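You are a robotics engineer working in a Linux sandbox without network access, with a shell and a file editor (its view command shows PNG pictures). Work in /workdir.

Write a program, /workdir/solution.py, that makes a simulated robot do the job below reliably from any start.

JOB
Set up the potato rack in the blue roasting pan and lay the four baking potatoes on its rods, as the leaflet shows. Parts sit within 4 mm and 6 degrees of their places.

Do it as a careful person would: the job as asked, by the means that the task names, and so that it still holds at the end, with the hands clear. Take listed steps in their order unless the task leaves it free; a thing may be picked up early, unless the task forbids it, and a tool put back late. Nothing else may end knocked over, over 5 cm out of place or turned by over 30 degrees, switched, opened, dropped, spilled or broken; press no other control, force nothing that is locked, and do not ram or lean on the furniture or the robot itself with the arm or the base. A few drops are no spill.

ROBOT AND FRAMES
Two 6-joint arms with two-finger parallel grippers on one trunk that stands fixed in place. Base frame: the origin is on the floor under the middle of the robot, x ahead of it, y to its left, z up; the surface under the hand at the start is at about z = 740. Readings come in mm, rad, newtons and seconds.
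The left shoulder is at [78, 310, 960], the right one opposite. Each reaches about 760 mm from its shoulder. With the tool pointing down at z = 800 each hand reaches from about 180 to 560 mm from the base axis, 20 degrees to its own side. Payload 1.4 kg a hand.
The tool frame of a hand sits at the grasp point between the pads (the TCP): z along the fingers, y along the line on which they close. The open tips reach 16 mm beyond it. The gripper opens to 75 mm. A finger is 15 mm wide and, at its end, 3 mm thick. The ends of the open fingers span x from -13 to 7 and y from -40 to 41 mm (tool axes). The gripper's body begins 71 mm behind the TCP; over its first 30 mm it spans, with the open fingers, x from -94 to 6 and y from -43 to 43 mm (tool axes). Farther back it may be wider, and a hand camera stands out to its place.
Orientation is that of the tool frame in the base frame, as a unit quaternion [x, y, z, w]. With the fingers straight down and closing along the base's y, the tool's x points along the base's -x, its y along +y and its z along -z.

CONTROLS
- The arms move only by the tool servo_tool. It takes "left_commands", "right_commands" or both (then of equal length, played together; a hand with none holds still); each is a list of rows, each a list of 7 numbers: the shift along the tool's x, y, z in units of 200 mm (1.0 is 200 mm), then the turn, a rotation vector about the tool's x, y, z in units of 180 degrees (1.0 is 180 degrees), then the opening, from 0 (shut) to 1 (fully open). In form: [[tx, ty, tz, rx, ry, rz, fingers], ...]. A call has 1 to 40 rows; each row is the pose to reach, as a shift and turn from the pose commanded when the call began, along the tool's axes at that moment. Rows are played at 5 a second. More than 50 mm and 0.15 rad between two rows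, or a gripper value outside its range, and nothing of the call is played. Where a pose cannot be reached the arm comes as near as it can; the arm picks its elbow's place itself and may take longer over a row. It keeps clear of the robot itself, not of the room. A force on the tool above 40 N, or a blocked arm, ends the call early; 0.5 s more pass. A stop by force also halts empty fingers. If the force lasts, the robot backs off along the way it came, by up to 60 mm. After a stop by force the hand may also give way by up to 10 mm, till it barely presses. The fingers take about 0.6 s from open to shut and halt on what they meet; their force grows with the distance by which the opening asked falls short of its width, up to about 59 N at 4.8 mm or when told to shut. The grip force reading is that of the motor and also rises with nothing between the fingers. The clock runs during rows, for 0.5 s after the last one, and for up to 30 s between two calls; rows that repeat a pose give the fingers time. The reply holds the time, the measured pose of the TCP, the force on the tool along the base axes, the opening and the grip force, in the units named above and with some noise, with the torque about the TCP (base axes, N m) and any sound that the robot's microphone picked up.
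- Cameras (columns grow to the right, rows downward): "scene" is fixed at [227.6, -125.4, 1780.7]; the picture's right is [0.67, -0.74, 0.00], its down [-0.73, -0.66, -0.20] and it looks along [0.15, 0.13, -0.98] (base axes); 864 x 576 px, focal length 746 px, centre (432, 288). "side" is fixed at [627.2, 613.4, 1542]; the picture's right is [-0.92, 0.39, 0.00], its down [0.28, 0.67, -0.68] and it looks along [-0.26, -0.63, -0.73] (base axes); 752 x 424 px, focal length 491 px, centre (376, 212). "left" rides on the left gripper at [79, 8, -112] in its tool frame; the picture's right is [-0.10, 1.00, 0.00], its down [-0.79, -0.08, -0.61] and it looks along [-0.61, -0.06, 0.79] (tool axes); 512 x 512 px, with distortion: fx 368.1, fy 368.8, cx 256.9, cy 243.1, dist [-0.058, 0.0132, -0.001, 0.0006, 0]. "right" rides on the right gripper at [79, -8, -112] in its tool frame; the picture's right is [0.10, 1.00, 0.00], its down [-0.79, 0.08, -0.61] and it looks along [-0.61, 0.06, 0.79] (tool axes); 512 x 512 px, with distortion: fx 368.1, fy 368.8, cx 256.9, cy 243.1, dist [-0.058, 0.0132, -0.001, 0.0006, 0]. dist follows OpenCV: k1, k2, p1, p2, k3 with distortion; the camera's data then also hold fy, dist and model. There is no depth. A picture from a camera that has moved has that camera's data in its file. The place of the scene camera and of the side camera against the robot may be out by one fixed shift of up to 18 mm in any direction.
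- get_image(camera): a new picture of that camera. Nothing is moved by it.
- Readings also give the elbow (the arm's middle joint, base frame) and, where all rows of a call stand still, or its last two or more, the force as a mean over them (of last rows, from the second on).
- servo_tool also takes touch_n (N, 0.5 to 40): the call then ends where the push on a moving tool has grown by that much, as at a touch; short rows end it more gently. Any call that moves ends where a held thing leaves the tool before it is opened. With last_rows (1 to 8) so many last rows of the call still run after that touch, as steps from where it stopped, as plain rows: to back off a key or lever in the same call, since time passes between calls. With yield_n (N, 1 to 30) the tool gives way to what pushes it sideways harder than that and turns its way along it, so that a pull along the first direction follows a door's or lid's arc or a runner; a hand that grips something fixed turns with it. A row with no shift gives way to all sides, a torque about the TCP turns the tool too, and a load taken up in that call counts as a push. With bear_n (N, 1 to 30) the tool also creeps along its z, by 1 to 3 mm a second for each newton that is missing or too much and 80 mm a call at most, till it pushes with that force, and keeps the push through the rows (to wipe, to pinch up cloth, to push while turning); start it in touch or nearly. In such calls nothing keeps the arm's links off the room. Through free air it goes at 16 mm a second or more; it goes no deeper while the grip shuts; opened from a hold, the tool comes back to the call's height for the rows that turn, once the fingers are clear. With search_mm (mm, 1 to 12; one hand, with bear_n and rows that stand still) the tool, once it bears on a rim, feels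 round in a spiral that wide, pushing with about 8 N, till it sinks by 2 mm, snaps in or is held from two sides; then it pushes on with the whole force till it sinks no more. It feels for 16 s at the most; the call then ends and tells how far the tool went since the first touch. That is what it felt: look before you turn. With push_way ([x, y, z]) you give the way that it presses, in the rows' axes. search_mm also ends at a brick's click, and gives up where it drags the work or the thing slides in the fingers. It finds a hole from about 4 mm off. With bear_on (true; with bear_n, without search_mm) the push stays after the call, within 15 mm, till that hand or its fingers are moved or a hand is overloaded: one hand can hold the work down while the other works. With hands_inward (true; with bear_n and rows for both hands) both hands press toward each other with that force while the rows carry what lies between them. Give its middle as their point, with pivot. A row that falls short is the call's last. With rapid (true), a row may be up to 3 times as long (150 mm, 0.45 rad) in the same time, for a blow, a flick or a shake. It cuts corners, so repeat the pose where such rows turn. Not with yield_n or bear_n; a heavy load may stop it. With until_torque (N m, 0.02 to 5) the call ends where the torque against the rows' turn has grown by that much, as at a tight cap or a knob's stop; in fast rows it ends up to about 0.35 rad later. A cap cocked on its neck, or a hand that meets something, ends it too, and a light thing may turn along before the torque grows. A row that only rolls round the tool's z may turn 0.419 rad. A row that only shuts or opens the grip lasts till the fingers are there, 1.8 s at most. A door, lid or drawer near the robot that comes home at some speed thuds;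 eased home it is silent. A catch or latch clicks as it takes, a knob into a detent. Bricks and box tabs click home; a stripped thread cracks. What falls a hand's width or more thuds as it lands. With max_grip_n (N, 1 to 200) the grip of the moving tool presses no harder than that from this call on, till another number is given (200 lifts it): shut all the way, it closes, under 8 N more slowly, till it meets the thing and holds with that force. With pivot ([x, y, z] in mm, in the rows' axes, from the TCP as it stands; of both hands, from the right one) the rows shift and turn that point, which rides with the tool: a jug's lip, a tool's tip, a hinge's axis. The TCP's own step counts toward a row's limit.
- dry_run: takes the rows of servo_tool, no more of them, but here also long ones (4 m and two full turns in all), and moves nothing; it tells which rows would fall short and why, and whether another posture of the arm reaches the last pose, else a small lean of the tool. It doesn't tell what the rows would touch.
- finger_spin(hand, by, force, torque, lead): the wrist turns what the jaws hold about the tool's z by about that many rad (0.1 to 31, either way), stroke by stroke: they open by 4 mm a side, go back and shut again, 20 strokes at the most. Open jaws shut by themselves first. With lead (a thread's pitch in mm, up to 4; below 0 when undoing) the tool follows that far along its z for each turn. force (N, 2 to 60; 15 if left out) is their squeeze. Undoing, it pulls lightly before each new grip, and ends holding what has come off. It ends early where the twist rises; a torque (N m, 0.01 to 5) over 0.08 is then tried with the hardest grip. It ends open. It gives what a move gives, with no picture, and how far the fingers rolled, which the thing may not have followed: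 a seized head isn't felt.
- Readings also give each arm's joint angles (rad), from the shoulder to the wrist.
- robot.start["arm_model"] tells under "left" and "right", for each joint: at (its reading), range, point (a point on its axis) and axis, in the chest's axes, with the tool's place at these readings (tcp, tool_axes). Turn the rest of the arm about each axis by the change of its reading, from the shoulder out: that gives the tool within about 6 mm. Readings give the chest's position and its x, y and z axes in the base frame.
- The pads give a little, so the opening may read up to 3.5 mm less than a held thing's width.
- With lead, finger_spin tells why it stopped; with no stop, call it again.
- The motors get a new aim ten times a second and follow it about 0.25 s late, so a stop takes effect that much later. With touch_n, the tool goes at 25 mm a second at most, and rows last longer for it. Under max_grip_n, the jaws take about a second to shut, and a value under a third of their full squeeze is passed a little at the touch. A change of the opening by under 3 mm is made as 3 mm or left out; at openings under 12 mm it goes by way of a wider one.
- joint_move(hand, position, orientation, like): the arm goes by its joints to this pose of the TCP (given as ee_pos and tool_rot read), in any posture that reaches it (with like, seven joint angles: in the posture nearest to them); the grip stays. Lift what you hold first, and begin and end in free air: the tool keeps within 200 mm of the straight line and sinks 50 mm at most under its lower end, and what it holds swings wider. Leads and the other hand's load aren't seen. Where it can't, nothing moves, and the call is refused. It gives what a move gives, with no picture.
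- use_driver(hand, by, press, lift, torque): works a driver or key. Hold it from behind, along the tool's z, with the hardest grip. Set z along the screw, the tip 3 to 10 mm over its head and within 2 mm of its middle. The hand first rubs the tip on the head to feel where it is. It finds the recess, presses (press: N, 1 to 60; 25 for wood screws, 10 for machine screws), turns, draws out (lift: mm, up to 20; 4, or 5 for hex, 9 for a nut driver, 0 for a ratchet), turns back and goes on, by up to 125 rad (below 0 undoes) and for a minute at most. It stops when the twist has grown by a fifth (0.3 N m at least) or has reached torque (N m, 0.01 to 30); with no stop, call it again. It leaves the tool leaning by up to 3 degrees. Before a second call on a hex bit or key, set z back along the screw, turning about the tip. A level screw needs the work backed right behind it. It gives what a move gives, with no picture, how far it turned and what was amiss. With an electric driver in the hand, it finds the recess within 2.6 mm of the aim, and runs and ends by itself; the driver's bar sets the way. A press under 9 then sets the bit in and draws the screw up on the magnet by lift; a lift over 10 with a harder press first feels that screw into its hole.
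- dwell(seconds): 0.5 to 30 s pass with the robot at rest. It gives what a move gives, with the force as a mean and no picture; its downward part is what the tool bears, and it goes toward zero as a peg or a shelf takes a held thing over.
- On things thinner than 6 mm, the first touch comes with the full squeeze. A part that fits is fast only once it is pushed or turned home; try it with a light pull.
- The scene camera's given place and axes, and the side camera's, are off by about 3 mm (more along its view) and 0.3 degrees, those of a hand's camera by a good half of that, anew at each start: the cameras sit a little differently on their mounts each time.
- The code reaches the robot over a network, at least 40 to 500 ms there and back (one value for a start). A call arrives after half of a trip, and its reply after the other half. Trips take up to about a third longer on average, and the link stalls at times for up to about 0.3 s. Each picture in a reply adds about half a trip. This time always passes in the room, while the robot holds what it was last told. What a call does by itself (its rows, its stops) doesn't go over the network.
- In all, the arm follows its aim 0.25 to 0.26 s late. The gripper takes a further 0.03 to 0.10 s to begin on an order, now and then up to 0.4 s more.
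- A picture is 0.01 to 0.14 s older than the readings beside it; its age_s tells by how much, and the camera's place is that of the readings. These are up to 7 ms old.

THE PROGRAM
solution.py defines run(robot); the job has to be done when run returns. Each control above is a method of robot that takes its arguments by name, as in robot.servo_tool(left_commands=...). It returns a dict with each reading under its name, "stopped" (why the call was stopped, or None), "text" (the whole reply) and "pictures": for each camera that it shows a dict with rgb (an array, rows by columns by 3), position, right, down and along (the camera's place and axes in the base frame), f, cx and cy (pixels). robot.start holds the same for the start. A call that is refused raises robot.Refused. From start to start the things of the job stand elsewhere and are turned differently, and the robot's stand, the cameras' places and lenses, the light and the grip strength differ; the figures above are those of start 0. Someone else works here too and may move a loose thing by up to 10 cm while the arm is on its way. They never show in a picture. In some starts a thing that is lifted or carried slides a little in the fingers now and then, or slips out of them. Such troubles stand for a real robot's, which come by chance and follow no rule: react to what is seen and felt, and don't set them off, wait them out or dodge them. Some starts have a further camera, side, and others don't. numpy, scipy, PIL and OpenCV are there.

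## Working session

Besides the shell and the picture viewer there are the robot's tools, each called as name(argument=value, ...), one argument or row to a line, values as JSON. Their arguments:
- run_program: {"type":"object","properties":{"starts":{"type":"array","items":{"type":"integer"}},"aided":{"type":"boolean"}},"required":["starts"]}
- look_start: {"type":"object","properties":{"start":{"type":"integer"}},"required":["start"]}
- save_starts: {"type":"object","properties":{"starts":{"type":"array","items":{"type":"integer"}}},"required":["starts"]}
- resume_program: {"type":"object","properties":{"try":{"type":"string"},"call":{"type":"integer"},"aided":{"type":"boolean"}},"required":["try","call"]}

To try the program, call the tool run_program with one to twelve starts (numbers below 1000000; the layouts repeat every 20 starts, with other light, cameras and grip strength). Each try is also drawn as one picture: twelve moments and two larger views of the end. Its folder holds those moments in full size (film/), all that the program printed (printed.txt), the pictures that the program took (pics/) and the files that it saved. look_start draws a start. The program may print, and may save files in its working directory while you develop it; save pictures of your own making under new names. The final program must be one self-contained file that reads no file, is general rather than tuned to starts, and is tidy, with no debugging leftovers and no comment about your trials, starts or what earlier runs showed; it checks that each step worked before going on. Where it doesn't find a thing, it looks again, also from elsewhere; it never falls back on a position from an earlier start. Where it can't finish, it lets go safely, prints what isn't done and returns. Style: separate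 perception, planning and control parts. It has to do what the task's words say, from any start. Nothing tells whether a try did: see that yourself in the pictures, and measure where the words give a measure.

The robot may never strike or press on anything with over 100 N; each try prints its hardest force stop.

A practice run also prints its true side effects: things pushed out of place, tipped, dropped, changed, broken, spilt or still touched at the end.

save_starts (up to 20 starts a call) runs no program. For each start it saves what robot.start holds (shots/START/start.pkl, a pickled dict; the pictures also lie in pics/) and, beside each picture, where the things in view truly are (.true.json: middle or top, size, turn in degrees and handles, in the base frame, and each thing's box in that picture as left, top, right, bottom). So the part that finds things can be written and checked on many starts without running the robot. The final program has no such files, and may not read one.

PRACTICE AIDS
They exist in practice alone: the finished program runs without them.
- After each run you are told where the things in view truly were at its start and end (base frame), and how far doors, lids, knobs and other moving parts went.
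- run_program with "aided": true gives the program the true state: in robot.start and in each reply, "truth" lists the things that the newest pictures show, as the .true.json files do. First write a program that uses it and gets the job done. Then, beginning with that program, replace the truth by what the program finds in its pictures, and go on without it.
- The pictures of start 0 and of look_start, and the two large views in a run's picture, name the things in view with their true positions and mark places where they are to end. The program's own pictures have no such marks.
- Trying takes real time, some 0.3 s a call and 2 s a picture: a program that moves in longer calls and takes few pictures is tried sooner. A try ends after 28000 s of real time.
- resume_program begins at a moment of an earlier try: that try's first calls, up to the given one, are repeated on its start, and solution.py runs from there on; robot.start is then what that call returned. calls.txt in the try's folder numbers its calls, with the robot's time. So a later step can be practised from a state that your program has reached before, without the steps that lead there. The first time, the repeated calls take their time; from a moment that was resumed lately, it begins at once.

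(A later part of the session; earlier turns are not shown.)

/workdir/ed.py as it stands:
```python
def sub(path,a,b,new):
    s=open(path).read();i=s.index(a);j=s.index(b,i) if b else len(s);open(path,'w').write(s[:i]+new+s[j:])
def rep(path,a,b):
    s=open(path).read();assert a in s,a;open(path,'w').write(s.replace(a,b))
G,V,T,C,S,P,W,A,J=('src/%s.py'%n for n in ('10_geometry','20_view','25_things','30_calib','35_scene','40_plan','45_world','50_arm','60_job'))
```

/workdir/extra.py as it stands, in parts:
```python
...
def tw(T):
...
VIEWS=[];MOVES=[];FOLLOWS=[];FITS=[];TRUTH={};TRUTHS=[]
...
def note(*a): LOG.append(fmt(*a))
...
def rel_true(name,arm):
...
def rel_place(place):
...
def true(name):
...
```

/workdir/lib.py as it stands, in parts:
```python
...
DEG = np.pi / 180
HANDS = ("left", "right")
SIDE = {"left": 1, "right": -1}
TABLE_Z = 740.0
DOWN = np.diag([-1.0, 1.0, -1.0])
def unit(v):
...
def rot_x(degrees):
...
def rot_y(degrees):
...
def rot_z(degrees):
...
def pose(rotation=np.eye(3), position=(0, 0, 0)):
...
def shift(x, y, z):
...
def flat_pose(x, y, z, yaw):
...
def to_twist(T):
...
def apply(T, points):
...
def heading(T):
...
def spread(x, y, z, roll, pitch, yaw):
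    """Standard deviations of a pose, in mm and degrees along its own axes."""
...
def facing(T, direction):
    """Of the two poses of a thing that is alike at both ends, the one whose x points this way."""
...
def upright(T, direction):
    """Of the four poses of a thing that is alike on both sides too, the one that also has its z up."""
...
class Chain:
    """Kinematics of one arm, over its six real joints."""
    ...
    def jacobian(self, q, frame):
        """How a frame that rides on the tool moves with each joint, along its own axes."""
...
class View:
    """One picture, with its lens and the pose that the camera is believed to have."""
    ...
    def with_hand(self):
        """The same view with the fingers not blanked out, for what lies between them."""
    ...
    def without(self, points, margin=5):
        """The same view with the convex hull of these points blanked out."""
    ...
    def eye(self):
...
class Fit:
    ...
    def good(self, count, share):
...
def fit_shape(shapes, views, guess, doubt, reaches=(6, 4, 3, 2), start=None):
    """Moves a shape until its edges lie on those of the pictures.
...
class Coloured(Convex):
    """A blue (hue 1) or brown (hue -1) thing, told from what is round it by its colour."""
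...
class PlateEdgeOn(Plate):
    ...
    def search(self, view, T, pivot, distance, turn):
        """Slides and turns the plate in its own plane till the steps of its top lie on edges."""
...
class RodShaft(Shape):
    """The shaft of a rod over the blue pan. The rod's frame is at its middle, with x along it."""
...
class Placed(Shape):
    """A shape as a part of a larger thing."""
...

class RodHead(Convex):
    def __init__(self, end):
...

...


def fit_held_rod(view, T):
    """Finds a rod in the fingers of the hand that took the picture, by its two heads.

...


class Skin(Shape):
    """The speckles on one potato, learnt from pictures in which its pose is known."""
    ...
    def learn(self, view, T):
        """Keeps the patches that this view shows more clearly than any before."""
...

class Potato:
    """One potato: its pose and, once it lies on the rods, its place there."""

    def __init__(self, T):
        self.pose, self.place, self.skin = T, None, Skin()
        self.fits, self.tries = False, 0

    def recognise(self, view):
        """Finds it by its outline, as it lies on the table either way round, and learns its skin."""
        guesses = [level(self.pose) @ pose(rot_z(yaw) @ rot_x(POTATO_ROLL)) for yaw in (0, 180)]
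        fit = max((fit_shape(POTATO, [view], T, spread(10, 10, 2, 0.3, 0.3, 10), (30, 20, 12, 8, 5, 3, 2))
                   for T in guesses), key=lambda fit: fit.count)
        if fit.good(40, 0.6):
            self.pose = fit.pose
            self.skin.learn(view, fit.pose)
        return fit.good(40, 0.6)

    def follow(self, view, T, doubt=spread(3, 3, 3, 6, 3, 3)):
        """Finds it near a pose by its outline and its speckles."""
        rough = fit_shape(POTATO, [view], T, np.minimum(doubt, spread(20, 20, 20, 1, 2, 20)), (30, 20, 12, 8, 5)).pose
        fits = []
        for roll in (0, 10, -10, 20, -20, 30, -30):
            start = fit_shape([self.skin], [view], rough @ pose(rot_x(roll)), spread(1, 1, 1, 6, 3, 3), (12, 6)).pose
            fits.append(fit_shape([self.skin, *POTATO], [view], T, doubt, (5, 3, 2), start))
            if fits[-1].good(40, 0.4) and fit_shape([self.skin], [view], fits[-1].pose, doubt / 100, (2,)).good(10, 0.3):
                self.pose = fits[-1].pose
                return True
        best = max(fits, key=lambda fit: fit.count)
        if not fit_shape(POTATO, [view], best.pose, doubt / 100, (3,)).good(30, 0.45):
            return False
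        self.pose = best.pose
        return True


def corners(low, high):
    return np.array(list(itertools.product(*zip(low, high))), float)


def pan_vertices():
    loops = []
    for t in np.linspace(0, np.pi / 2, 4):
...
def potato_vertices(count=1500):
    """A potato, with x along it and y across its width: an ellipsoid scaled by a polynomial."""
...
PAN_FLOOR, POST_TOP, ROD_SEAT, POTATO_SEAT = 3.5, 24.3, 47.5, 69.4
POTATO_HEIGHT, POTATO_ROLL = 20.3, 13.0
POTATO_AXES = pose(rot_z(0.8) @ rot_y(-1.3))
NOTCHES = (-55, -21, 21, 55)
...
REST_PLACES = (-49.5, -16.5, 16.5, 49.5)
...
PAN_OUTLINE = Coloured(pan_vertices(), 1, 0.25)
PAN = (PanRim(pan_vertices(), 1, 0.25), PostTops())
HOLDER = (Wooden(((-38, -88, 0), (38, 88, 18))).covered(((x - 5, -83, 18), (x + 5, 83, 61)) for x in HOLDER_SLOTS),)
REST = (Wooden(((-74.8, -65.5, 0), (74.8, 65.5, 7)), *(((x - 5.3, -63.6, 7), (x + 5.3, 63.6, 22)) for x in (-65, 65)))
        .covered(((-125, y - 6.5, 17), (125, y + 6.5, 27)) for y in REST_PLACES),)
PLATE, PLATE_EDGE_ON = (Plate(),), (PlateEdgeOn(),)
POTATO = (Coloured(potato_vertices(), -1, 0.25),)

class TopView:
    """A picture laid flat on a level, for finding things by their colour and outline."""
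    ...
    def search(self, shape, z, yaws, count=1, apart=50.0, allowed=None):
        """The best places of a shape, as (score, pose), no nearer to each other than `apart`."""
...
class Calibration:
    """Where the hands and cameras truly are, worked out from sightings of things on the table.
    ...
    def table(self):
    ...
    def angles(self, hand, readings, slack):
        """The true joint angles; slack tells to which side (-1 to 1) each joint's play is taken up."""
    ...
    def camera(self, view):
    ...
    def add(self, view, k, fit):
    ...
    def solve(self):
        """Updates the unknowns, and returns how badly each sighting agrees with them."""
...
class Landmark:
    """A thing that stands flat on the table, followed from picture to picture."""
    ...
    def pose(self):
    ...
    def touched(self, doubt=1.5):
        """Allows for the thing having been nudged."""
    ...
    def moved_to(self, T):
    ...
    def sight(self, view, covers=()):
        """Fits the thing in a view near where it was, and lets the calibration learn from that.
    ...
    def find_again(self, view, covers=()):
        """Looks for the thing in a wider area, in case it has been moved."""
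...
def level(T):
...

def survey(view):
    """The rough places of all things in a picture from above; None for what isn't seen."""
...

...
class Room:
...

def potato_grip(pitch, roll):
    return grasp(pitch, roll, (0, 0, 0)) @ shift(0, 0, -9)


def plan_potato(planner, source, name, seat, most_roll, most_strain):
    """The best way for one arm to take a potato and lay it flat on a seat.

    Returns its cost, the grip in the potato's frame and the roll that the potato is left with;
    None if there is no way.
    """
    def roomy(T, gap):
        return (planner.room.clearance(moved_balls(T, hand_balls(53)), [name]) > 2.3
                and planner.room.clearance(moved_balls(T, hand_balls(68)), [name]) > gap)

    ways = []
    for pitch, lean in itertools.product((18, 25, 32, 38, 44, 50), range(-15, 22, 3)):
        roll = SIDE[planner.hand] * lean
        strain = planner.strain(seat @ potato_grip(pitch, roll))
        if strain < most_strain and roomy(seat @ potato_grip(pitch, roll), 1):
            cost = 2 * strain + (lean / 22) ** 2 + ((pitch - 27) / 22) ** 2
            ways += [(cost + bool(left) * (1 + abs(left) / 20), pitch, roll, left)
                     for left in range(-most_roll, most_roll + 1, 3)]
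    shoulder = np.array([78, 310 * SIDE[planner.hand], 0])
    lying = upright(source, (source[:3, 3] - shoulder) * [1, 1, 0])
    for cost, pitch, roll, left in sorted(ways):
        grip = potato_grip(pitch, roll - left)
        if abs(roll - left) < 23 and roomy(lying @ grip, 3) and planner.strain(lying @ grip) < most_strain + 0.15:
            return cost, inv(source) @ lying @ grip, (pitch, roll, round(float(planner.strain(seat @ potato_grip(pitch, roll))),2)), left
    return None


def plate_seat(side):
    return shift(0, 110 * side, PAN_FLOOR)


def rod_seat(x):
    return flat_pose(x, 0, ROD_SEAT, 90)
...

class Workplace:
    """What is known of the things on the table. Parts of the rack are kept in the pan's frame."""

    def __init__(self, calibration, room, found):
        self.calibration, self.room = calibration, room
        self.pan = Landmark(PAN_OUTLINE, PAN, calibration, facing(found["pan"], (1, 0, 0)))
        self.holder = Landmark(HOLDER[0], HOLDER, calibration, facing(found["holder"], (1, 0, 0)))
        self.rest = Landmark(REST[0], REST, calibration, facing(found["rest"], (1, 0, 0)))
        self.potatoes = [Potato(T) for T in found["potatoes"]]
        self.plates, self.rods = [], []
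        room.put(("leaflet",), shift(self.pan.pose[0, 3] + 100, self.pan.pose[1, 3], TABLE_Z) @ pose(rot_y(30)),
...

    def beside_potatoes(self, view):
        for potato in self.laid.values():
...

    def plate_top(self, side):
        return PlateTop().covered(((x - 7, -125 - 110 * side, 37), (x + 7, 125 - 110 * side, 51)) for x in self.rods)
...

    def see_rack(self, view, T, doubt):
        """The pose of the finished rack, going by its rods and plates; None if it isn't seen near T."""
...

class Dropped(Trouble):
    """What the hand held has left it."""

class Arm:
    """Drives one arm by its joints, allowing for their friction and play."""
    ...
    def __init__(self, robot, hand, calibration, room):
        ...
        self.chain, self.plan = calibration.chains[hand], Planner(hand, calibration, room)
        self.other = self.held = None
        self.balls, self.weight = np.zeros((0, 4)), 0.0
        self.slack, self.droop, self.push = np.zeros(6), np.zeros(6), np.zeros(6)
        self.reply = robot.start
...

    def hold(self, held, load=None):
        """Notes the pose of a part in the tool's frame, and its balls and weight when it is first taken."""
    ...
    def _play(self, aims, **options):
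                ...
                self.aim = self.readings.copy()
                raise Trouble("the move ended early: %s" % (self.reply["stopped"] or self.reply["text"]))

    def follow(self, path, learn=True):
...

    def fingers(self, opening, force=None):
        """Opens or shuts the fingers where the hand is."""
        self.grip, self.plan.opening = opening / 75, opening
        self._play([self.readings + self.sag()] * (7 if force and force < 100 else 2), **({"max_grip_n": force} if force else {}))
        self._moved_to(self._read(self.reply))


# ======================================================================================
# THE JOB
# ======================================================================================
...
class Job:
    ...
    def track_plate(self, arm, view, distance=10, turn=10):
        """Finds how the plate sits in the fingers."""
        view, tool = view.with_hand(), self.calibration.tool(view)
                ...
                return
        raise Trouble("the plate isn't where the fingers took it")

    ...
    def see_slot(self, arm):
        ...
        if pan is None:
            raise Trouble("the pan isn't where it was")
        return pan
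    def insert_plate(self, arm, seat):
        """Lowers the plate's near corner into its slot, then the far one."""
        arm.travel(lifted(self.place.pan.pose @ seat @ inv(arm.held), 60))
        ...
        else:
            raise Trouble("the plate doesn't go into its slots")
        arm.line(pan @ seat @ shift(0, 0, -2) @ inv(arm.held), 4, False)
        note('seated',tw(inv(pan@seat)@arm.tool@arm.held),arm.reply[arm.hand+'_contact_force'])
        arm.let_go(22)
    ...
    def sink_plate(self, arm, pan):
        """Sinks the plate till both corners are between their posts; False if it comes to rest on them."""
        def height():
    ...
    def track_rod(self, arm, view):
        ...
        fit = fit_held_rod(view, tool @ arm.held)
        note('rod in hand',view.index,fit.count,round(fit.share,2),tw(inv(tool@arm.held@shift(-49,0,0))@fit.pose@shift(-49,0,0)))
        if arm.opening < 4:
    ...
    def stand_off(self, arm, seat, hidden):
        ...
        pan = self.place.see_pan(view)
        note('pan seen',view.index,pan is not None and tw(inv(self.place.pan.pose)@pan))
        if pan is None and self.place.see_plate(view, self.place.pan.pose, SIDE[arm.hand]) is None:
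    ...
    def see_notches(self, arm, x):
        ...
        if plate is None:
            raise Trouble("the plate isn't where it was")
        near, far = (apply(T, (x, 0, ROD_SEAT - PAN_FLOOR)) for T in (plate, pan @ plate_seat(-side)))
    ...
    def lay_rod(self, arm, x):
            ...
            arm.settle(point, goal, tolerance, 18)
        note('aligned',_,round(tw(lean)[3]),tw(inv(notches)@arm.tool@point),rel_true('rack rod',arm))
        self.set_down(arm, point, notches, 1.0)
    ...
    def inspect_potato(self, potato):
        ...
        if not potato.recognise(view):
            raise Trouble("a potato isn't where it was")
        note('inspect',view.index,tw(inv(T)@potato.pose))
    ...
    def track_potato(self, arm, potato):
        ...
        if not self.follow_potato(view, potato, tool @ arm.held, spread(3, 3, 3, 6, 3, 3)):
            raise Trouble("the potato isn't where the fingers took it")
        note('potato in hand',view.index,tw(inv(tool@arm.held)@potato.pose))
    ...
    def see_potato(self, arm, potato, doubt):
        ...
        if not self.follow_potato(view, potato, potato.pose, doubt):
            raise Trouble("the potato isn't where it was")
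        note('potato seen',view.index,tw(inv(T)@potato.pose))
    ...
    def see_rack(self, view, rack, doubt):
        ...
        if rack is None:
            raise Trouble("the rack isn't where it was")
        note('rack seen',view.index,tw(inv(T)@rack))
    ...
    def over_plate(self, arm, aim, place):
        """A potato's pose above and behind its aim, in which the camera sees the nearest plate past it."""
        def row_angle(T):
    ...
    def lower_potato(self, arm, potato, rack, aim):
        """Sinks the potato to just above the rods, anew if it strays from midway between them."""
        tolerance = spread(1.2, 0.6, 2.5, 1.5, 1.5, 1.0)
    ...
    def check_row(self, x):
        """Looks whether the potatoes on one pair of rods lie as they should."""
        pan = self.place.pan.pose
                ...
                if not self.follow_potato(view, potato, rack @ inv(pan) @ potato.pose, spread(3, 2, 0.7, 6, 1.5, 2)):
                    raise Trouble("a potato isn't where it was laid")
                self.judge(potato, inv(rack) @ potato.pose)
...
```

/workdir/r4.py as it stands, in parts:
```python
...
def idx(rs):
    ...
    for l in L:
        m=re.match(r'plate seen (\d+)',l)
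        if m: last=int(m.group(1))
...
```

```bash
cd /workdir && python3 - <<'EOF'
from ed import *
# ---- things
sub(T,'class RodHead','def fit_held_rod','''class Masked(Shape):
    """A shape that is looked for in its own copy of a view, of which more is blanked out."""

    def __init__(self, shape, view):
        self.shape, self.view = shape, view

    def find(self, view, T, reach):
        return self.shape.find(self.view, T, reach)


class RodHead(Convex):
    def __init__(self, end):
        t = np.linspace(0, 2 * np.pi, 24, endpoint=False)
        super().__init__(np.vstack([np.c_[np.full(24, end * x), r * np.cos(t), r * np.sin(t)]
                                    for x, r in ((116, 6.9), (116.2, 7), (121, 7), (122, 6))]))
        self.covers = (((-116, -4.5, -4.5), (116, 4.5, 4.5)),)

    def edges(self, eye, spacing):
        return super().edges(eye, 0.6 * spacing)


''')
sub(T,'class Potato:','def corners','''class Potato:
    """One potato: its pose, its skin and, once it lies on the rods, its place there."""

    def __init__(self, T):
        self.pose, self.place, self.skin = T, None, Skin()
        self.fits = False

    @property
    def known(self):
        return bool(self.skin.patches)

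    @property
    def vertices(self):
        return apply(self.pose, POTATO.vertices)

    def recognise(self, view, others):
        """Finds it by its outline alone, whichever way round and up it lies, and learns its skin."""
        outline = [Masked(POTATO, self._apart(view, others))]
        for rolls, doubt, share in (([POTATO_ROLL], spread(10, 10, 2, 0.3, 0.3, 10), 0.8),
                                    ([POTATO_ROLL, -15, 165, 195], spread(10, 10, 3, 10, 4, 10), 0.55)):
            guesses = [level(self.pose) @ pose(rot_z(yaw) @ rot_x(roll)) for yaw in (0, 180) for roll in rolls]
            fit = max((fit_shape(outline, [view], T, doubt, (30, 20, 12, 8, 5, 3, 2)) for T in guesses),
                      key=lambda fit: fit.count)
            if fit.good(40, share):
                self.pose = fit.pose
                self.skin.learn(view, fit.pose)
                return True
        return False

    def follow(self, view, others, T, doubt):
        """Finds it near a pose by its speckles and its outline; where the speckles don't show, by its outline."""
        outline = Masked(POTATO, self._apart(view, others))
        view = self._apart(view, [other for other in others
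                                  if norm(other.pose[:3, 3] - view.eye) < norm(T[:3, 3] - view.eye)])
        rough = fit_shape([outline], [view], T, np.minimum(doubt, spread(20, 20, 20, 1, 2, 20)), (30, 20, 12, 8, 5))
        starts = [rough.pose @ pose(rot_x(roll)) for roll in (0, 10, -10, 20, -20, 30, -30)]
        starts.insert(rough.good(40, 0.6), T)
        fits = []
        for start in starts:
            start = fit_shape([self.skin], [view], start, spread(1.5, 1.5, 1.5, 6, 3, 3), (12, 6)).pose
            fit = fit_shape([self.skin, outline], [view], T, doubt, (5, 3, 2), start)
            if fit.good(40, 0.3) and fit_shape([self.skin], [view], fit.pose, doubt / 100, (2,)).good(12, 0.3):
                self.pose = fit.pose
                return True
            fits.append(fit)
        best = max(fits, key=lambda fit: fit.count)
        if not fit_shape([outline], [view], best.pose, doubt / 100, (3,)).good(30, 0.45):
            return False
        self.pose = best.pose
        return True

    @staticmethod
    def _apart(view, others):
        for other in others:
            view = view.without(other.vertices, 10)
        return view


''')
rep(T,'POTATO = (Coloured(potato_vertices(), -1, 0.25),)','POTATO = Coloured(potato_vertices(), -1, 0.25)')
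rep(T,'POTATO_AXES = pose(rot_z(0.8) @ rot_y(-1.3))','POTATO_AXES = pose(rot_z(0.6) @ rot_y(-1.3) @ rot_x(-0.5))')
# ---- survey
sub(S,'def survey(view)',None,'''def survey(view, known=None):
    """The rough places of the things in a picture from above, added to those known; None for what isn't seen."""
    found = dict(known or {"pan": None, "rest": None, "holder": None, "potatoes": []})
    top = TopView(view, (200, -640), (800, 580), TABLE_Z + 18)
    kinds = {"pan": PAN, "rest": REST, "holder": HOLDER}

    def on(name, places, margin):
        if found[name] is None:
            return np.zeros(places.shape[:2], bool)
        return (np.abs(apply(inv(found[name]), places)[..., :2]) < kinds[name][0].vertices.max(0)[:2] + margin).all(-1)

    def free(places):
        return ~np.any([on(name, places, 15) for name in kinds], 0)

    for name, shapes in kinds.items():
        if found[name] is None:
            score, T = top.search(shapes[0], TABLE_Z, range(-90, 90, 3), allowed=free)[0]
            if score > 0.56:
                T = fit_shape(shapes, [view], T, spread(4, 4, 0.1, 0.01, 0.01, 2), (5, 4, 3)).pose
                found[name] = facing(level(T), (1, 0, 0))
    high = TopView(view, (200, -640), (800, 580), TABLE_Z + POTATO_SEAT)
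    spots = (top.search(POTATO, TABLE_Z + POTATO_HEIGHT, range(-90, 90, 10), 4, allowed=free)
             + high.search(POTATO, high.z, range(-90, 90, 10), 4, allowed=lambda places: on("pan", places, 5)))
    for score, T in sorted(spots, key=lambda spot: -spot[0]):
        if score > 0.65 and all(norm(T[:2, 3] - other[:2, 3]) > 45 for other in found["potatoes"]):
            found["potatoes"] = (found["potatoes"] + [T])[:4]
    return found
''')
# ---- plan
sub(P,'\ndef potato_grip',None,'''def potato_grip(pitch, roll):
    return grasp(pitch, roll, (0, 0, 0)) @ shift(0, 0, -9)


POTATO_APPROACH = shift(-15, 0, -55)
Move = collections.namedtuple("Move", "cost hand potato place pitch grip roll")


def plan_potato(planner, potato, place, seat, most_roll, most_strain, failures):
    """The best way for one arm to take a potato and lay it on a seat; None if there is none.

    The potato may be left rolled by `most_roll`. Ways that have failed cost more.
    """
    def roomy(T, gap):
        return (planner.room.clearance(moved_balls(T, hand_balls(53)), [("potato", potato)]) > 2.3
                and planner.room.clearance(moved_balls(T, hand_balls(68)), [("potato", potato)]) > gap)

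    ways = []
    for pitch, lean in itertools.product((18, 25, 32, 38, 44, 50), range(-15, 22, 3)):
        roll = SIDE[planner.hand] * lean
        strain = planner.strain(seat @ potato_grip(pitch, roll))
        if strain < most_strain and roomy(seat @ potato_grip(pitch, roll), 1):
            cost = 2 * strain + (lean / 22) ** 2 + ((pitch - 27) / 22) ** 2 + failures[planner.hand, place, pitch]
            ways += [(cost + bool(left) * (1 + abs(left) / 20), pitch, roll, left)
                     for left in range(-most_roll, most_roll + 1, 3)]
    shoulder = np.array([78, 310 * SIDE[planner.hand], 0])
    lying = upright(potato.pose, (potato.pose[:3, 3] - shoulder) * [1, 1, 0])
    for cost, pitch, roll, left in sorted(ways):
        T = lying @ potato_grip(pitch, roll - left)
        if (abs(roll - left) < 23 and roomy(T, 3) and planner.strain(T) < most_strain + 0.15
                and planner.strain(T @ POTATO_APPROACH) < 1):
            return Move(cost, planner.hand, potato, place, pitch, inv(potato.pose) @ T, left)
    return None


''')
# ---- world
sub(W,'class Workplace',"        self.plates, self.rods",'''class Workplace:
    """What is known of the things on the table. Parts of the rack are kept in the pan's frame."""

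    def __init__(self, calibration, room, found):
        self.calibration, self.room = calibration, room
        self.pan = Landmark(PAN_OUTLINE, PAN, calibration, found["pan"])
        self.holder = Landmark(HOLDER[0], HOLDER, calibration, found["holder"])
        self.rest = Landmark(REST[0], REST, calibration, found["rest"])
        self.potatoes = [Potato(T) for T in found["potatoes"]]
''')
sub(W,'    def beside_potatoes','    def plate_top','''    def others(self, potato):
        return [other for other in self.potatoes if other is not potato]

    def beside_potatoes(self, view):
        for potato in self.laid.values():
            view = view.without(potato.vertices, 8)
        return view

''')
sub(W,'    def see_rack',None,'''    def see_rod(self, view, pan, x):
        """Whether a rod is seen to lie in its notches at both ends."""
        seat = pan @ rod_seat(x)
        fit = fit_shape([RodShaft()], [view], seat, spread(0.1, 3, 3, 0.01, 2, 2), (14, 8, 5, 3, 2))
        ends = apply(inv(seat) @ fit.pose, [(-110, 0, 0), (110, 0, 0)])
        note('rod check',view.index,fit.count,round(fit.share,2),ends[:,1:].ravel())
        return fit.good(30, 0.4) and norm(ends[:, 1:], axis=1).max() < 3.2

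    def see_rack(self, view, T, doubt):
        """The pose of the finished rack, going by its rods and plates; None if it isn't seen near T."""
        shapes = ([Placed(RodShaft(), rod_seat(x)) for x in self.rods]
                  + [Placed(self.plate_top(side), plate_seat(side)) for side in self.plates])
        view = self.beside_potatoes(view)
        starts = [T @ shift(0, k * doubt[1], 0) for k in ((0, 1.3, -1.3) if doubt[1] > 1 else (0,))]
        fit = max((fit_shape(shapes, [view], T, doubt, (22, 14, 8, 5, 3, 2), start) for start in starts),
                  key=lambda fit: fit.count)
        note('rack seen',view.index,fit.count,round(fit.share,2),tw(inv(T)@fit.pose))
        return fit.pose if fit.good(12, 0.35) else None


''')
# ---- arm
sub(A,'class Dropped','class Arm','')
rep(A,'''        self.other = self.held = None
        self.balls, self.weight = np.zeros((0, 4)), 0.0
''','''        self.other = self.held = self.origin = None
        self.balls, self.weight, self.width = np.zeros((0, 4)), 0.0, 0.0
''')
sub(A,'    def hold(','    def sag','''    def hold(self, held):
        """Notes the pose of a part in the tool's frame."""
        self.held, self.plan.load = held, moved_balls(held, self.balls)

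    def take(self, held, load):
        """Shuts the fingers on a part that is expected at this pose in the tool's frame."""
        self.fingers(0, load.force)
        if self.opening < 0.6 * load.width:
            raise Trouble("the fingers missed the %s" % load.name)
        self.balls, self.weight, self.width, self.origin = load.balls, load.weight, self.opening, self.tool
        self.hold(held)

    def let_go(self, opening):
        self.held, self.weight, self.width, self.plan.load = None, 0.0, 0.0, np.zeros((0, 4))
        self.fingers(opening)

    def pause(self):
        """Waits till all is at rest, and gives up a part that is no longer between the fingers."""
        self.reply = self.robot.dwell(seconds=1.5)
        if self.opening < 0.6 * self.width:
            self.let_go(0)

''')
rep(A,'''                raise Trouble("the move ended early: %s" % (self.reply["stopped"] or self.reply["text"]))
''','''                raise Trouble("the move ended early: %s" % (self.reply["stopped"] or "out of reach"))
            if self.opening < 0.6 * self.width:
                raise Trouble("what the %s hand held has left it" % self.hand)
''')
sub(A,'    def fingers',None,'''    def fingers(self, opening, force=None):
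        """Opens or shuts the fingers where the hand is. A gentle grip takes longer to shut."""
        self.grip, self.plan.opening = opening / 75, opening
        options = {"max_grip_n": force} if force else {}
        self._play([self.readings + self.sag()] * (7 if force and force < 100 else 2), **options)
        self._moved_to(self._read(self.reply))


''')
EOF
cat > src/55_station.py <<'EOF'
class Station:
    """The two arms and what they know of the table; finds the things, at the start and after trouble."""

    LANDMARKS = ("pan", "holder", "rest")

    def __init__(self, robot):
        self.robot, self.room = robot, Room()
        self.calibration = Calibration({hand: Chain(robot.start, hand) for hand in HANDS})
        self.arms = {hand: Arm(robot, hand, self.calibration, self.room) for hand in HANDS}
        self.arms["left"].other, self.arms["right"].other = self.arms["right"], self.arms["left"]
        self.scene_shift = np.eye(4)
        self.place = self.surveyed = None

    def overview(self):
        view = View("scene", self.robot.get_image(camera="scene")["pictures"]["scene"])
        view.pose = self.scene_shift @ view.given
        return view

    def park(self, arm):
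        T = pose(DOWN, (280, 440 * SIDE[arm.hand], 960))
        if norm(to_twist(inv(T) @ arm.tool) * [1, 1, 1, 100, 100, 100]) > 25:
            arm.travel(T)

    def look_at(self, arm, target, yaw, pitch, distance, row_angle, gap=25.0):
        """Takes a picture of a point from as near to the given way as the arm can."""
        arm.plan.other_arm = arm.other.plan.balls(arm.other.angles)
        changes = itertools.product((0, 12, -12, 25, -25, 45, -45), (0, 8, -8, 16, -16, 26), (0, -25, 30, 60))
        changes = sorted((abs(a) / 15 + abs(b) / 8 + abs(c) / 25, a, b, c) for a, b, c in changes)
        T = arm.plan.cheapest(((cost, aim_camera(arm.mount, target, yaw + a, pitch + b, distance + c, row_angle))
                               for cost, a, b, c in changes), gap)
        if T is None:
            raise Trouble("the %s arm has no place to look from" % arm.hand)
        arm.travel(T)
        return arm.look()

    def look_round(self, enough):
        """Surveys the table from above and, till enough is found, through the hands' cameras."""
        found = survey(self.overview())
        for hand, y in (("left", 280), ("left", 40), ("right", -40), ("right", -300)):
            arm = self.arms[hand]
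            if not enough(found) and arm.held is None:
                found = survey(self.look_at(arm, (500, y, TABLE_Z), 0, 0, 360, 10, 60), found)
                self.park(arm)
        return found

    def find_things(self):
        self.room.boxes, self.place = {}, None
        self.room.put(("unknown",), shift(0, 0, TABLE_Z), (300, -700, 0), (800, 500, 100))
        for arm in self.arms.values():
            arm.fingers(0)
            self.park(arm)
        found = self.look_round(lambda found: all(found[name] is not None for name in self.LANDMARKS))
        for name in self.LANDMARKS:
            if found[name] is None:
                raise Trouble("the %s isn't to be seen" % name)
        place = Workplace(self.calibration, self.room, found)
        for arm in self.arms.values():
            self.calibrate(arm, place)
            self.park(arm)
        error = place.pan.pose @ inv(found["pan"])
        self.scene_shift = error @ self.scene_shift
        self.surveyed = {name: error @ found[name] for name in self.LANDMARKS}
        place.rest.moved_to(self.surveyed["rest"])
        place.potatoes = [Potato(error @ T) for T in found["potatoes"]]
        place.refresh()
        self.place = place

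    def calibrate(self, arm, place):
        """Looks at the pan and the holder from several sides, coming nearer as the arm's errors become known."""
        ways = [(20, 0, 330, 0.1), (55, 5, 310, 0.25), (90, 15, 280, 0.4), (25, 25, 240, 0.1),
                (0, 5, 330, 0.1), (40, 15, 300, 0.1), (70, 5, 330, 0.2), (10, 20, 280, 0.1)]
        seen = 0
        for yaw, pitch, distance, share in ways:
            target = (1 - share) * place.pan.pose[:3, 3] + share * place.holder.pose[:3, 3] + [0, 0, 20]
            view = self.look_at(arm, target, -SIDE[arm.hand] * yaw, pitch, distance, 12, (70, 50, 40, 35)[seen])
            if place.pan.sight(view) is not None or place.pan.find_again(view) is not None:
                place.holder.sight(view)
                place.refresh()
                seen += 1
            if seen == 4:
                return
        raise Trouble("the %s hand's camera doesn't find the pan" % arm.hand)

    def withdraw(self):
        """Brings both hands up and out of the way, with whatever they still hold."""
        for arm in self.arms.values():
            arm.pause()
            if arm.tool[2, 3] < TABLE_Z + 130:
                arm.rise(50)
        for arm in self.arms.values():
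            self.park(arm)

    def take_stock(self):
        """Looks where the things are now, as some may have been moved or dropped."""
        place, held = self.place, self.place.in_hand
        if not any(arm.held is not None for arm in self.arms.values()):
            held = place.in_hand = None
        found = self.look_round(lambda found: len(found["potatoes"]) + (held is not None) >= 4)
        for name in self.LANDMARKS:
            before, landmark = self.surveyed[name], getattr(place, name)
            if found[name] is not None:
                self.surveyed[name] = now = facing(found[name], before[:3, 0])
                if norm(to_twist(inv(before) @ now) * [1, 1, 0, 0, 0, 100]) > 6:
                    note('MOVED',name,tw(inv(before)@now))
                    landmark.moved_to(now)
                    continue
            landmark.touched(2.5)
        potatoes = [] if held is None else [held]
        for T in found["potatoes"]:
            laid = [potato for potato in place.laid.values() if norm(potato.pose[:2, 3] - T[:2, 3]) < 10]
            potatoes.append(laid[0] if laid and laid[0].known else Potato(T))
        place.potatoes = potatoes[:4]
        place.refresh()

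    def attempt(self, step):
        """Runs a step, and after trouble takes stock and runs it again. Returns whether it got done."""
        for tries in range(step.PATIENCE):
            try:
                if tries:
                    self.withdraw()
                if tries and self.place is not None:
                    self.take_stock()
                step.run()
                return True
            except (Trouble, self.robot.Refused) as trouble:
                print("Trouble with %s: %s" % (step.name, trouble))
                note('TROUBLE',step.name,trouble,len(VIEWS))
        return False

    def stand_down(self):
        """Puts back what a hand still holds, and parks the arms."""
        for arm in self.arms.values():
            with contextlib.suppress(Trouble, self.robot.Refused):
                arm.pause()
                if arm.held is not None:
                    with contextlib.suppress(Trouble):
                        arm.travel(lifted(arm.origin, 45))
                        arm.line(arm.origin, 3, False)
                    arm.let_go(min(arm.opening + 14, 75))
        with contextlib.suppress(Trouble, self.robot.Refused):
            self.withdraw()


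EOF
cat > src/60_job.py <<'EOF'
# ======================================================================================
# THE JOB
#
# A step can be run again after trouble, and then goes on from the state that it finds.
# ======================================================================================

Load = collections.namedtuple("Load", "name width force weight balls")


class Step:
    PATIENCE = 5

    def __init__(self, station, name):
        self.station, self.name = station, name

    @property
    def place(self):
        return self.station.place


class FindThings(Step):
    PATIENCE = 3

    def run(self):
        self.station.find_things()
        note('chi',self.station.calibration.solve(),'pan',tw(self.place.pan.pose),true('pan'))


class SetPlate(Step):
    """Takes a plate from the holder and stands it in the pan's slots on the side of the arm."""

    GRIP = (-38, 0, 36)
    LOAD = Load("plate", 4.4, 200, 0.45, box_balls((-80, 0, 0), (80, 0, 52), 3))
    NEAR_CORNER, FAR_CORNER = shift(-76, 0, 0), shift(76, 0, 0)

    def __init__(self, station, hand, slot):
        super().__init__(station, "the %s plate" % hand)
        self.arm, self.side, self.slot = station.arms[hand], SIDE[hand], slot
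        self.seat = plate_seat(self.side)

    def run(self):
        self.station.park(self.arm.other)
        if self.side not in self.place.plates:
            if self.arm.held is None:
                self.take()
            self.insert()
        self.check()
        self.arm.fingers(0)

    def track(self, view):
        """Finds how the plate sits in the fingers."""
        arm, calibration = self.arm, self.station.calibration
        view, tool = view.with_hand(), calibration.tool(view)
        view.pose = calibration.camera(view)
        for far, aside in itertools.product((10, 22), (0, 1.5, -1.5, 3, -3)):
            T = PLATE_EDGE_ON.search(view, tool @ arm.held @ shift(0, aside, 0), self.GRIP, far, far)
            fit = fit_shape([PLATE_EDGE_ON], [view], T, spread(1, 0.7, 1, 0.3, 1, 0.3), (3, 2, 2))
            if fit.good(100, 0.6):
                note('plate in hand',view.index,fit.count,round(fit.share,2),tw(inv(tool@arm.held@shift(*self.GRIP))@fit.pose@shift(*self.GRIP)))
                arm.hold(inv(tool) @ fit.pose)
                return
        raise Trouble("the plate isn't where the fingers took it")

    def take(self):
        arm, holder = self.arm, self.place.holder
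        source = shift(self.slot, 0, 6) @ pose(rot_z(-90 * self.side))
        for pitch in (20, 23, 26, 30, 34):
            grip = grasp(pitch, 0, self.GRIP)
            ends = (holder.pose @ source, self.place.pan.pose @ self.seat)
            if all(arm.plan.strain(lifted(T @ grip, 45)) == 0 for T in ends):
                break
        arm.fingers(30)
        seen = self.station.approach(arm, holder, shift(0, 0, 55) @ source @ grip)
        arm.line(seen @ source @ grip)
        arm.settle(inv(grip), seen @ source, spread(2, 1, 2, 1, 1, 0.7))
        holder.touched()
        arm.take(inv(grip), self.LOAD)
        arm.rise(50)
        self.track(arm.look())

    def see_slots(self):
        view = self.arm.look()
        self.track(view)
        pan = self.place.see_pan(view.without(apply(self.arm.tool @ self.arm.held, PLATE_EDGE_ON.vertices)))
        if pan is None:
            raise Trouble("the pan isn't where it was")
        return pan

    def insert(self):
        """Lowers the plate's near corner into its slot, then the far one."""
        arm, tolerance = self.arm, spread(1.2, 0.35, 4, 1.2, 0.7, 0.2)
        arm.travel(lifted(self.place.pan.pose @ self.seat @ inv(arm.held), 60))
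        pan = self.see_slots()
        for aside, yaw in ((0, 0), (0, 0), (0, 0.45), (0, -0.45), (0.8, 0), (-0.8, 0), (0, 0.9), (0, -0.9)):
            entry = self.seat @ shift(2, aside, POST_TOP - PAN_FLOOR) @ self.NEAR_CORNER
            entry = entry @ pose(rot_z(yaw) @ rot_y(-4.5))
            arm.line(arm.above(arm.held @ self.NEAR_CORNER, pan @ entry, 10))
            for _ in range(6):
                pan = self.see_slots()
                if arm.settle(arm.held @ self.NEAR_CORNER, pan @ entry, tolerance, 10):
                    break
            note('aligned',_,tw(inv(pan@self.seat)@arm.tool@arm.held@shift(0,0,26)),rel_true('notched',arm))
            self.place.pan.touched()
            if self.sink(pan):
                break
            arm.line(lifted(arm.tool, 25), 6, False)
        else:
            raise Trouble("the plate doesn't go into its slots")
        arm.line(pan @ self.seat @ shift(0, 0, -2) @ inv(arm.held), 4, False)
        note('seated',tw(inv(pan@self.seat)@arm.tool@arm.held),arm.reply[arm.hand+'_contact_force'])
        self.place.plates.append(self.side)
        self.place.refresh()
        arm.let_go(22)
        arm.rise(45)

    def sink(self, pan):
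        """Sinks the plate till both corners are between their posts; False if it comes to rest on them."""
        def height():
            plate = inv(pan) @ self.arm.tool @ self.arm.held
            return max((plate @ corner)[2, 3] for corner in (self.NEAR_CORNER, self.FAR_CORNER))

        for press in (0, 2, 5, 9):
            if height() < POST_TOP - 4:
                break
            came = self.arm.sink(self.arm.held @ self.FAR_CORNER, min(height() - POST_TOP + 7, 16), press)
            note('  sunk',round(came,1),round(height(),1))
            if press and came < 1.5:
                break
        return height() < POST_TOP - 4

    def check(self):
        for yaw in (60, 35, 85):
            middle = apply(self.place.pan.pose @ self.seat, (0, 0, 30))
            view = self.station.look_at(self.arm, middle, -yaw * self.side, 10, 230, 18)
            pan = self.place.see_pan(view)
            plate = None if pan is None else self.place.see_plate(view, pan, self.side)
            note('left',plate is not None and tw(inv(pan@self.seat)@plate),rel_true('notched',self.arm))
            if plate is not None and np.abs(to_twist(inv(pan @ self.seat) @ plate) / spread(3, 3, 3, 4, 2, 2)).max() < 1:
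                return
        raise Trouble("the plate isn't seen to stand in its slots")


class LayRod(Step):
    """Takes a rod from the rest and lays it in a pair of notches."""

    GRIP = grasp(30, 0, (-49, 0, 4.3))
    LOAD = Load("rod", 7.4, 200, 0.4, box_balls((-122, 0, -6), (122, 0, 6), 6))

    def __init__(self, station, number, y, x):
        super().__init__(station, "rod %d" % number)
        self.arm, self.stored, self.x = station.arms["right"], shift(0, y, 22), x
        self.seat = shift(x, 0, ROD_SEAT) @ pose(rot_z(90))
        self.taken = False

    def run(self):
        self.station.park(self.arm.other)
        if self.x not in self.place.rods:
            if self.arm.held is None:
                self.take()
            self.lay()
        self.check()

    def track(self, view):
        """Finds how the rod sits in the fingers, and returns the view with the rod blanked out."""
        arm, calibration = self.arm, self.station.calibration
        tool, view.pose = calibration.tool(view), calibration.camera(view)
        fit = fit_held_rod(view, tool @ arm.held)
        note('rod in hand',view.index,fit.count,round(fit.share,2),tw(inv(tool@arm.held@shift(-49,0,0))@fit.pose@shift(-49,0,0)))
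        if fit.good(25, 0.55):
            arm.hold(inv(tool) @ fit.pose)
        head, shaft = RodHead(-1).vertices, corners((-116, -4, -4), (122, 4, 4))
        return view.without(apply(tool @ arm.held, head)).without(apply(tool @ arm.held, shaft))

    def take(self):
        arm = self.arm
        arm.fingers(24)
        source = self.station.approach(arm, self.place.rest, shift(0, 0, 50) @ self.stored @ self.GRIP) @ self.stored
        arm.line(source @ self.GRIP)
        arm.settle(inv(self.GRIP), source, spread(2, 1, 1.5, 2, 1, 1))
        self.place.rest.touched()
        self.taken = True
        arm.take(inv(self.GRIP), self.LOAD)
        arm.rise(50)
        self.track(arm.look())

    def stand_off(self):
        """Looks at the pan from above and behind the notches, and returns the pan's pose."""
        arm, place = self.arm, self.place
        raised = arm.plan.leaning(lifted(place.pan.pose @ self.seat @ shift(-70, 0, 0), 75), arm.held)
        arm.travel(raised @ inv(arm.held))
        view = self.track(arm.look())
        pan = place.see_pan(view)
        note('pan seen',view.index,pan is not None and tw(inv(self.place.pan.pose)@pan))
        if pan is None and place.see_plate(view, place.pan.pose, SIDE[arm.hand]) is None:
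            raise Trouble("the pan isn't where it was")
        return place.pan.pose if pan is None else pan

    def see_notches(self):
        """The pose of a rod that lies in the notches, going by the plate under the camera."""
        view, side, pan = self.track(self.arm.look()), SIDE[self.arm.hand], self.place.pan.pose
        plate = self.place.see_plate(view, pan, side)
        if plate is None:
            raise Trouble("the plate isn't where it was")
        near, expected, far = (apply(T, (self.x, 0, ROD_SEAT - PAN_FLOOR))
                               for T in (plate, pan @ plate_seat(side), pan @ plate_seat(-side)))
        note('plate seen',view.index,near-expected)
        way = unit((far + (near - expected) / 2 - near) * [1, 1, 0])
        return flat_pose(*(near + 110 * way), np.arctan2(way[1], way[0]) / DEG)

    def lay(self):
        """Sinks the rod along the shoulder's arc: centred lengthwise where its heads pass the plates'
        tops, and sideways where its shaft enters the notches."""
        arm, tolerance, lead = self.arm, spread(1, 1.0, 3, 3, 0.5, 0.4), np.zeros(2)
        notches = self.stand_off() @ self.seat
        lean = inv(notches) @ arm.plan.leaning(notches, arm.held)
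        arm.travel(arm.above(arm.held, lifted(notches @ lean, 3.5), 35))
        for _ in range(5):
            arm.line(arm.above(arm.held, lifted(notches @ lean, 3.5), 18))
            for _ in range(5):
                notches, point = self.see_notches(), arm.held @ inv(lean)
                arc = arm.chain.jacobian(arm.angles, notches)[:3, 1]
                if arm.settle(point, notches @ shift(*(lead - arc[:2] / arc[2] * [10, 4]), 3.5), tolerance, 18):
                    break
            note('aligned',_,round(tw(lean)[3]),tw(inv(notches)@arm.tool@point),rel_true('rack rod',arm))
            self.place.pan.touched(0.7)
            self.sink(point, notches)
            notches = self.see_notches()
            near, far = apply(inv(notches) @ arm.tool @ arm.held, [(-110, 0, 0), (110, 0, 0)])
            note('sunk',near+[110,0,0],far-[110,0,0],rel_true('rack rod',arm))
            if max(near[2], far[2]) < 6.5:
                break
            lead = np.clip((lead - (near + far)[:2] / 2) / 2, -1.5, 1.5)
        else:
            raise Trouble("the rod doesn't go into its notches")
        self.place.rods.append(self.x)
        self.place.refresh()
        arm.let_go(18)
        arm.line(arm.tool @ shift(0, 0, -30))
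        arm.line(arm.tool @ shift(12, 0, -35), 25)

    def sink(self, point, notches):
        """Sinks the rod till it is just above the bottom of the notches, or rests on something."""
        press = 0.0
        while press < 7:
            height = (inv(notches) @ self.arm.tool @ point)[2, 3]
            if height < 2.5:
                break
            came = self.arm.sink(point, height - 1, press)
            note('  sank',round(height,1),round(came,1),press)
            press += 2.0 if came > 1 else 3.0

    def check(self):
        """Looks across the rack, from where a rod that lies too high shows as out of line."""
        for yaw in (15, 35):
            pan = self.place.pan.pose
            view = self.station.look_at(self.arm, apply(pan, (0, 0, ROD_SEAT)), heading(pan) + yaw, 14, 260, 14)
            pan = self.place.see_pan(view)
            note('left',pan is not None,rel_true('rack rod',self.arm))
            if pan is not None and self.place.see_rod(view, pan, self.x):
                return
        self.place.rods.remove(self.x)
        raise Trouble("the rod isn't seen to lie in its notches")


class LayPotatoes(Step):
    """Lays the potatoes on the rods, the far row first, and anew where one doesn't lie as it should.

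    A potato that no arm can bring to its place in one go is handed on at the last place.
    """

    PATIENCE = 12
    PLACES = ((38, -52), (38, 52), (-38, -52), (-38, 52))
    RELAY = PLACES[-1]
    LOAD = Load("potato", 52, 18, 1.0, box_balls((-44, 0, -24), (44, 0, 24), 24))
    BALANCE = pose(rot_z(0.7) @ rot_x(1.2) @ rot_y(2.2), (-0.4, 0.3, 0))

    def __init__(self, station):
        super().__init__(station, "the potatoes")
        self.move = None
        self.unchecked = set()
        self.lays, self.failures, self.leads = collections.Counter(), collections.Counter(), collections.Counter()

    def run(self):
        if self.move is not None:
            self.failures[self.move.hand, self.move.place, self.move.pitch] += 1
            self.unchecked |= {place[0] for place in self.place.laid}
        if self.place.in_hand is not None:
            self.lay(self.station.arms[self.move.hand], self.move)
        self.work()
        self.unchecked |= {place[0] for place in self.place.laid}
        self.work()
        missing = sum(place not in self.place.laid for place in self.PLACES)
        askew = sum(not potato.fits for potato in self.place.laid.values())
        if missing or askew:
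            raise Trouble("%d not on the rods, %d lying askew" % (missing, askew))

    def work(self):
        while True:
            for potato in self.place.potatoes:
                if not potato.known:
                    self.inspect(potato)
            while self.unchecked:
                self.check_row(self.unchecked.pop())
            move = self.next_move()
            if move is None:
                return
            self.move, arm = move, self.station.arms[move.hand]
            note('MOVE',move.hand,self.place.potatoes.index(move.potato),move.place,'pitch',move.pitch,'roll',move.roll,'cost',round(move.cost,1))
            self.station.park(arm.other)
            self.take(arm, move)
            self.lay(arm, move)

    # ---- what to do next

    def next_move(self):
        laid, loose = self.place.laid, [potato for potato in self.place.potatoes if not potato.place]
        loose = [potato for potato in loose if potato.pose[2, 3] > TABLE_Z + 45] or loose
        empty = [place for place in self.PLACES[:3] if place not in laid]
        row = [place for place in empty if place[0] == empty[0][0]]
        askew = [([potato], [place], 0) for place, potato in laid.items() if not potato.fits and self.lays[place] < 10]
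        if row and self.RELAY in laid:
            choices = [([laid[self.RELAY]], row, 0)] + askew
        else:
            choices = askew + [(loose, row, 0)] + [(loose, [self.RELAY], 15)] * (self.RELAY not in laid)
        for strain, (potatoes, places, roll) in itertools.product((0.45, 0.65, 0.85), choices):
            move = self.best_move(potatoes, places, roll, strain)
            if move is not None:
                return move
        return None

    def best_move(self, potatoes, places, most_roll, most_strain):
        def cost(move):
            in_the_way = len(places) > 1 and move.place[1] * SIDE[move.hand] > 0
            awkward = move.place == self.RELAY and upright(move.potato.pose, (1, 0, 0))[2, 1] > 0
            return move.cost + 1.5 * in_the_way - 0.6 * awkward

        moves = []
        for arm, potato, place in itertools.product(self.station.arms.values(), potatoes, places):
            seat = facing(self.place.pan.pose @ potato_seat(place), (0, -SIDE[arm.hand], 0))
            moves.append(plan_potato(arm.plan, potato, place, seat, most_roll, most_strain, self.failures))
        return min(filter(None, moves), key=cost, default=None)

    # ---- looking

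    def inspect(self, potato):
        """Gets to know a potato that has only been seen from afar."""
        arm = self.station.arms["left" if potato.pose[1, 3] > 0 else "right"]
        self.station.park(arm.other)
        height = POTATO_SEAT if potato.pose[2, 3] > TABLE_Z + 45 else POTATO_HEIGHT
        potato.pose = lifted(potato.pose, self.station.calibration.table + height - potato.pose[2, 3])
        for yaw in (0, -35 * SIDE[arm.hand]):
            view = self.station.look_at(arm, potato.pose[:3, 3], yaw, 10, 200, 16)
            T=potato.pose #dev
            if potato.recognise(view, self.place.others(potato)):
                note('inspect',view.index,tw(inv(T)@potato.pose))
                self.place.refresh()
                return
        raise Trouble("a potato isn't where it was")

    def follow(self, view, potato, T, doubt):
        found = potato.follow(view, self.place.others(potato), T, doubt)
        note('potato',view.index,found,tw(inv(T)@potato.pose))
        return found

    def see(self, arm, potato, doubt):
        view = arm.look()
        if not self.follow(view, potato, potato.pose, doubt):
            raise Trouble("the potato isn't where it was")
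        potato.skin.learn(view, potato.pose)

    def track(self, arm, potato):
        """Finds how the potato sits in the fingers, and returns the view with it blanked out."""
        view = arm.look()
        tool = self.station.calibration.tool(view)
        if not self.follow(view, potato, tool @ arm.held, spread(3, 3, 3, 6, 3, 3)):
            raise Trouble("the potato isn't where the fingers took it")
        arm.hold(inv(tool) @ potato.pose)
        return view.without(potato.vertices)

    def see_rack(self, view, rack, doubt):
        """A better pose of the rack, unless the potatoes hide too much of it."""
        seen = self.place.see_rack(view, rack, doubt)
        return rack if seen is None else seen

    def check_row(self, x):
        """Looks whether the potatoes on one pair of rods lie as they should."""
        pan = self.place.pan.pose
        arm = self.station.arms["left" if pan[1, 3] > 0 else "right"]
        self.station.park(arm.other)
        arm.fingers(0)
        target = apply(pan, (x, 0, POTATO_SEAT))
        view = self.station.look_at(arm, target, heading(pan) - 10 * SIDE[arm.hand], 5, 230, 19)
        rack = self.place.see_rack(view, pan, spread(4, 4, 3, 0.5, 0.5, 0.7))
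        if rack is None:
            raise Trouble("the rack isn't where it was")
        for place, potato in self.place.laid.items():
            if place[0] != x:
                continue
            if not self.follow(view, potato, rack @ inv(pan) @ potato.pose, spread(3, 2, 0.7, 6, 1.5, 2)):
                potato.place = None
                raise Trouble("a potato isn't where it was laid")
            lying = inv(rack) @ potato.pose
            error = to_twist(inv(potato_seat(place)) @ upright(lying @ POTATO_AXES, (0, 1, 0)))
            potato.pose = pan @ lying
            potato.fits = norm(error[:2] * [1, 0.5]) < 2.8 and norm(error[3:] * [1, 0.7, 1]) < 5.0 * DEG
            note('laid',view.index,place,tw(inv(facing(pan@potato_seat(place),potato.pose[:3,0]))@potato.pose)[3:],lying[:3,3]-potato_seat(place)[:3,3],potato.fits,rel_place(place))

    # ---- handling

    def take(self, arm, move):
        potato, grip = move.potato, move.grip
        if potato.place == move.place:
            self.leads[arm.hand, move.place] -= ((inv(self.place.pan.pose) @ potato.pose)[1, 3] - move.place[1]) / 2 * self.by.get(move.place, '').count(arm.hand)
        arm.fingers(68)
        arm.travel(potato.pose @ grip @ POTATO_APPROACH)
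        self.see(arm, potato, spread(6, 6, 4, 2, 1, 2))
        arm.line(potato.pose @ grip @ shift(0, 0, -35), 20)
        arm.line(potato.pose @ grip, 8)
        self.see(arm, potato, spread(1, 1, 1, 0.5, 0.5, 0.5))
        arm.settle(inv(grip), potato.pose, spread(2, 1.2, 1.5, 1.5, 2, 1.5))
        held = inv(arm.tool) @ potato.pose
        arm.take(shift(0, -held[1, 3], 0) @ held, self.LOAD)
        potato.place, self.place.in_hand = None, potato
        self.place.refresh()
        arm.rise(50)
        self.track(arm, potato)

    def over_plate(self, arm, aim, place):
        """A potato's pose above and behind its aim, in which the camera sees the nearest plate past it."""
        def row_angle(T):
            _, down, ahead = apply(inv(T @ inv(arm.held) @ arm.mount), (place[0], np.copysign(110, place[1]), 55))
            return np.arctan2(-down, ahead) / DEG

        poses = [shift(0, 60 * SIDE[arm.hand], height) @ aim for height in range(50, 140, 5)]
        return self.place.pan.pose @ min(poses, key=lambda T: abs(row_angle(T) - 24))

    def lay(self, arm, move):
        potato, place = move.potato, move.place
        seat = shift(0, self.leads[arm.hand, place], 0) @ facing(potato_seat(place), (0, -SIDE[arm.hand], 0))
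        turn = inv(arm.held) @ pose(DOWN) @ upright(pose(DOWN) @ arm.held, (1, 0, 0))
        aim = seat @ pose(rot_x(move.roll)) @ inv(turn) @ self.BALANCE
        aside = self.over_plate(arm, aim, place) @ turn
        arm.travel(arm.plan.leaning(aside, arm.held @ turn, 0.05) @ inv(arm.held @ turn))
        rack = self.see_rack(self.track(arm, potato), self.place.pan.pose, spread(4, 3, 3, 0.5, 0.5, 0.5))
        arm.travel(arm.above(arm.held, rack @ aim, 35))
        rack = self.see_rack(self.track(arm, potato), rack, spread(2.5, 0.4, 2, 0.2, 0.3, 0.3))
        rack = self.lower(arm, potato, rack, aim)
        potato.pose = arm.tool @ arm.held
        potato.place, self.place.in_hand = place, None
        self.lays[place] += 1
        self.unchecked.add(place[0])
        arm.let_go(arm.opening + 6)
        arm.fingers(66)
        self.follow(arm.look(), potato, potato.pose, spread(3, 3, 3, 10, 3, 3))
        note('settled',tw(turn@inv(rack@seat)@potato.pose),rel_place(place))
        potato.pose = self.place.pan.pose @ inv(rack) @ potato.pose
        self.place.pan.touched(0.7)
        self.place.refresh()
        arm.line(arm.tool @ shift(0, 0, -50))

    def lower(self, arm, potato, rack, aim):
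        """Sinks the potato to just above the rods, anew if it strays from midway between them."""
        tolerance = spread(1.2, 0.6, 2.5, 1.5, 1.5, 1.0)
        for tries in range(5):
            arm.line(arm.above(arm.held, rack @ aim, 8))
            for _ in range(6):
                rack = self.see_rack(self.track(arm, potato), rack, spread(1.5, 0.4, 1, 0.15, 0.2, 0.2))
                if arm.settle(arm.held, rack @ aim, tolerance, 7):
                    break
            note('aligned',_,round(arm.angles[2]/DEG),arm.miss(arm.held, rack @ aim, tolerance, 7)[0]*tolerance/spread(1,1,1,1,1,1))
            for _ in range(2):
                height = (inv(rack) @ arm.tool @ arm.held)[2, 3] - POTATO_SEAT
                if height > 2.0:
                    arm.sink(arm.held, height - 0.8)
            error = to_twist(inv(rack @ aim) @ arm.tool @ arm.held) / spread(1.8, 0.9, 4, 2.5, 3, 1.4)
            note('sunk',tw(inv(rack@aim)@arm.tool@arm.held))
            if np.abs(error).max() < 1 + 0.2 * tries:
                return rack
        raise Trouble("the potato doesn't come down between the rods")


def run(robot):
    station = Station(robot)
    steps = [FindThings(station, "finding the things"), SetPlate(station, "right", 24), SetPlate(station, "left", -24)]
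    for number, (y, x) in enumerate(zip(REST_PLACES[::-1], (-21, -55, 55, 21)), 1):
        steps.append(LayRod(station, number, y, x))
    steps.append(LayPotatoes(station))
    while steps and station.attempt(steps[0]):
        steps.pop(0)
    station.stand_down()
    print("Not done: %s." % ", ".join(step.name for step in steps) if steps else "The job is done.")
    return station #dev
EOF
```

```text
(no output)
```

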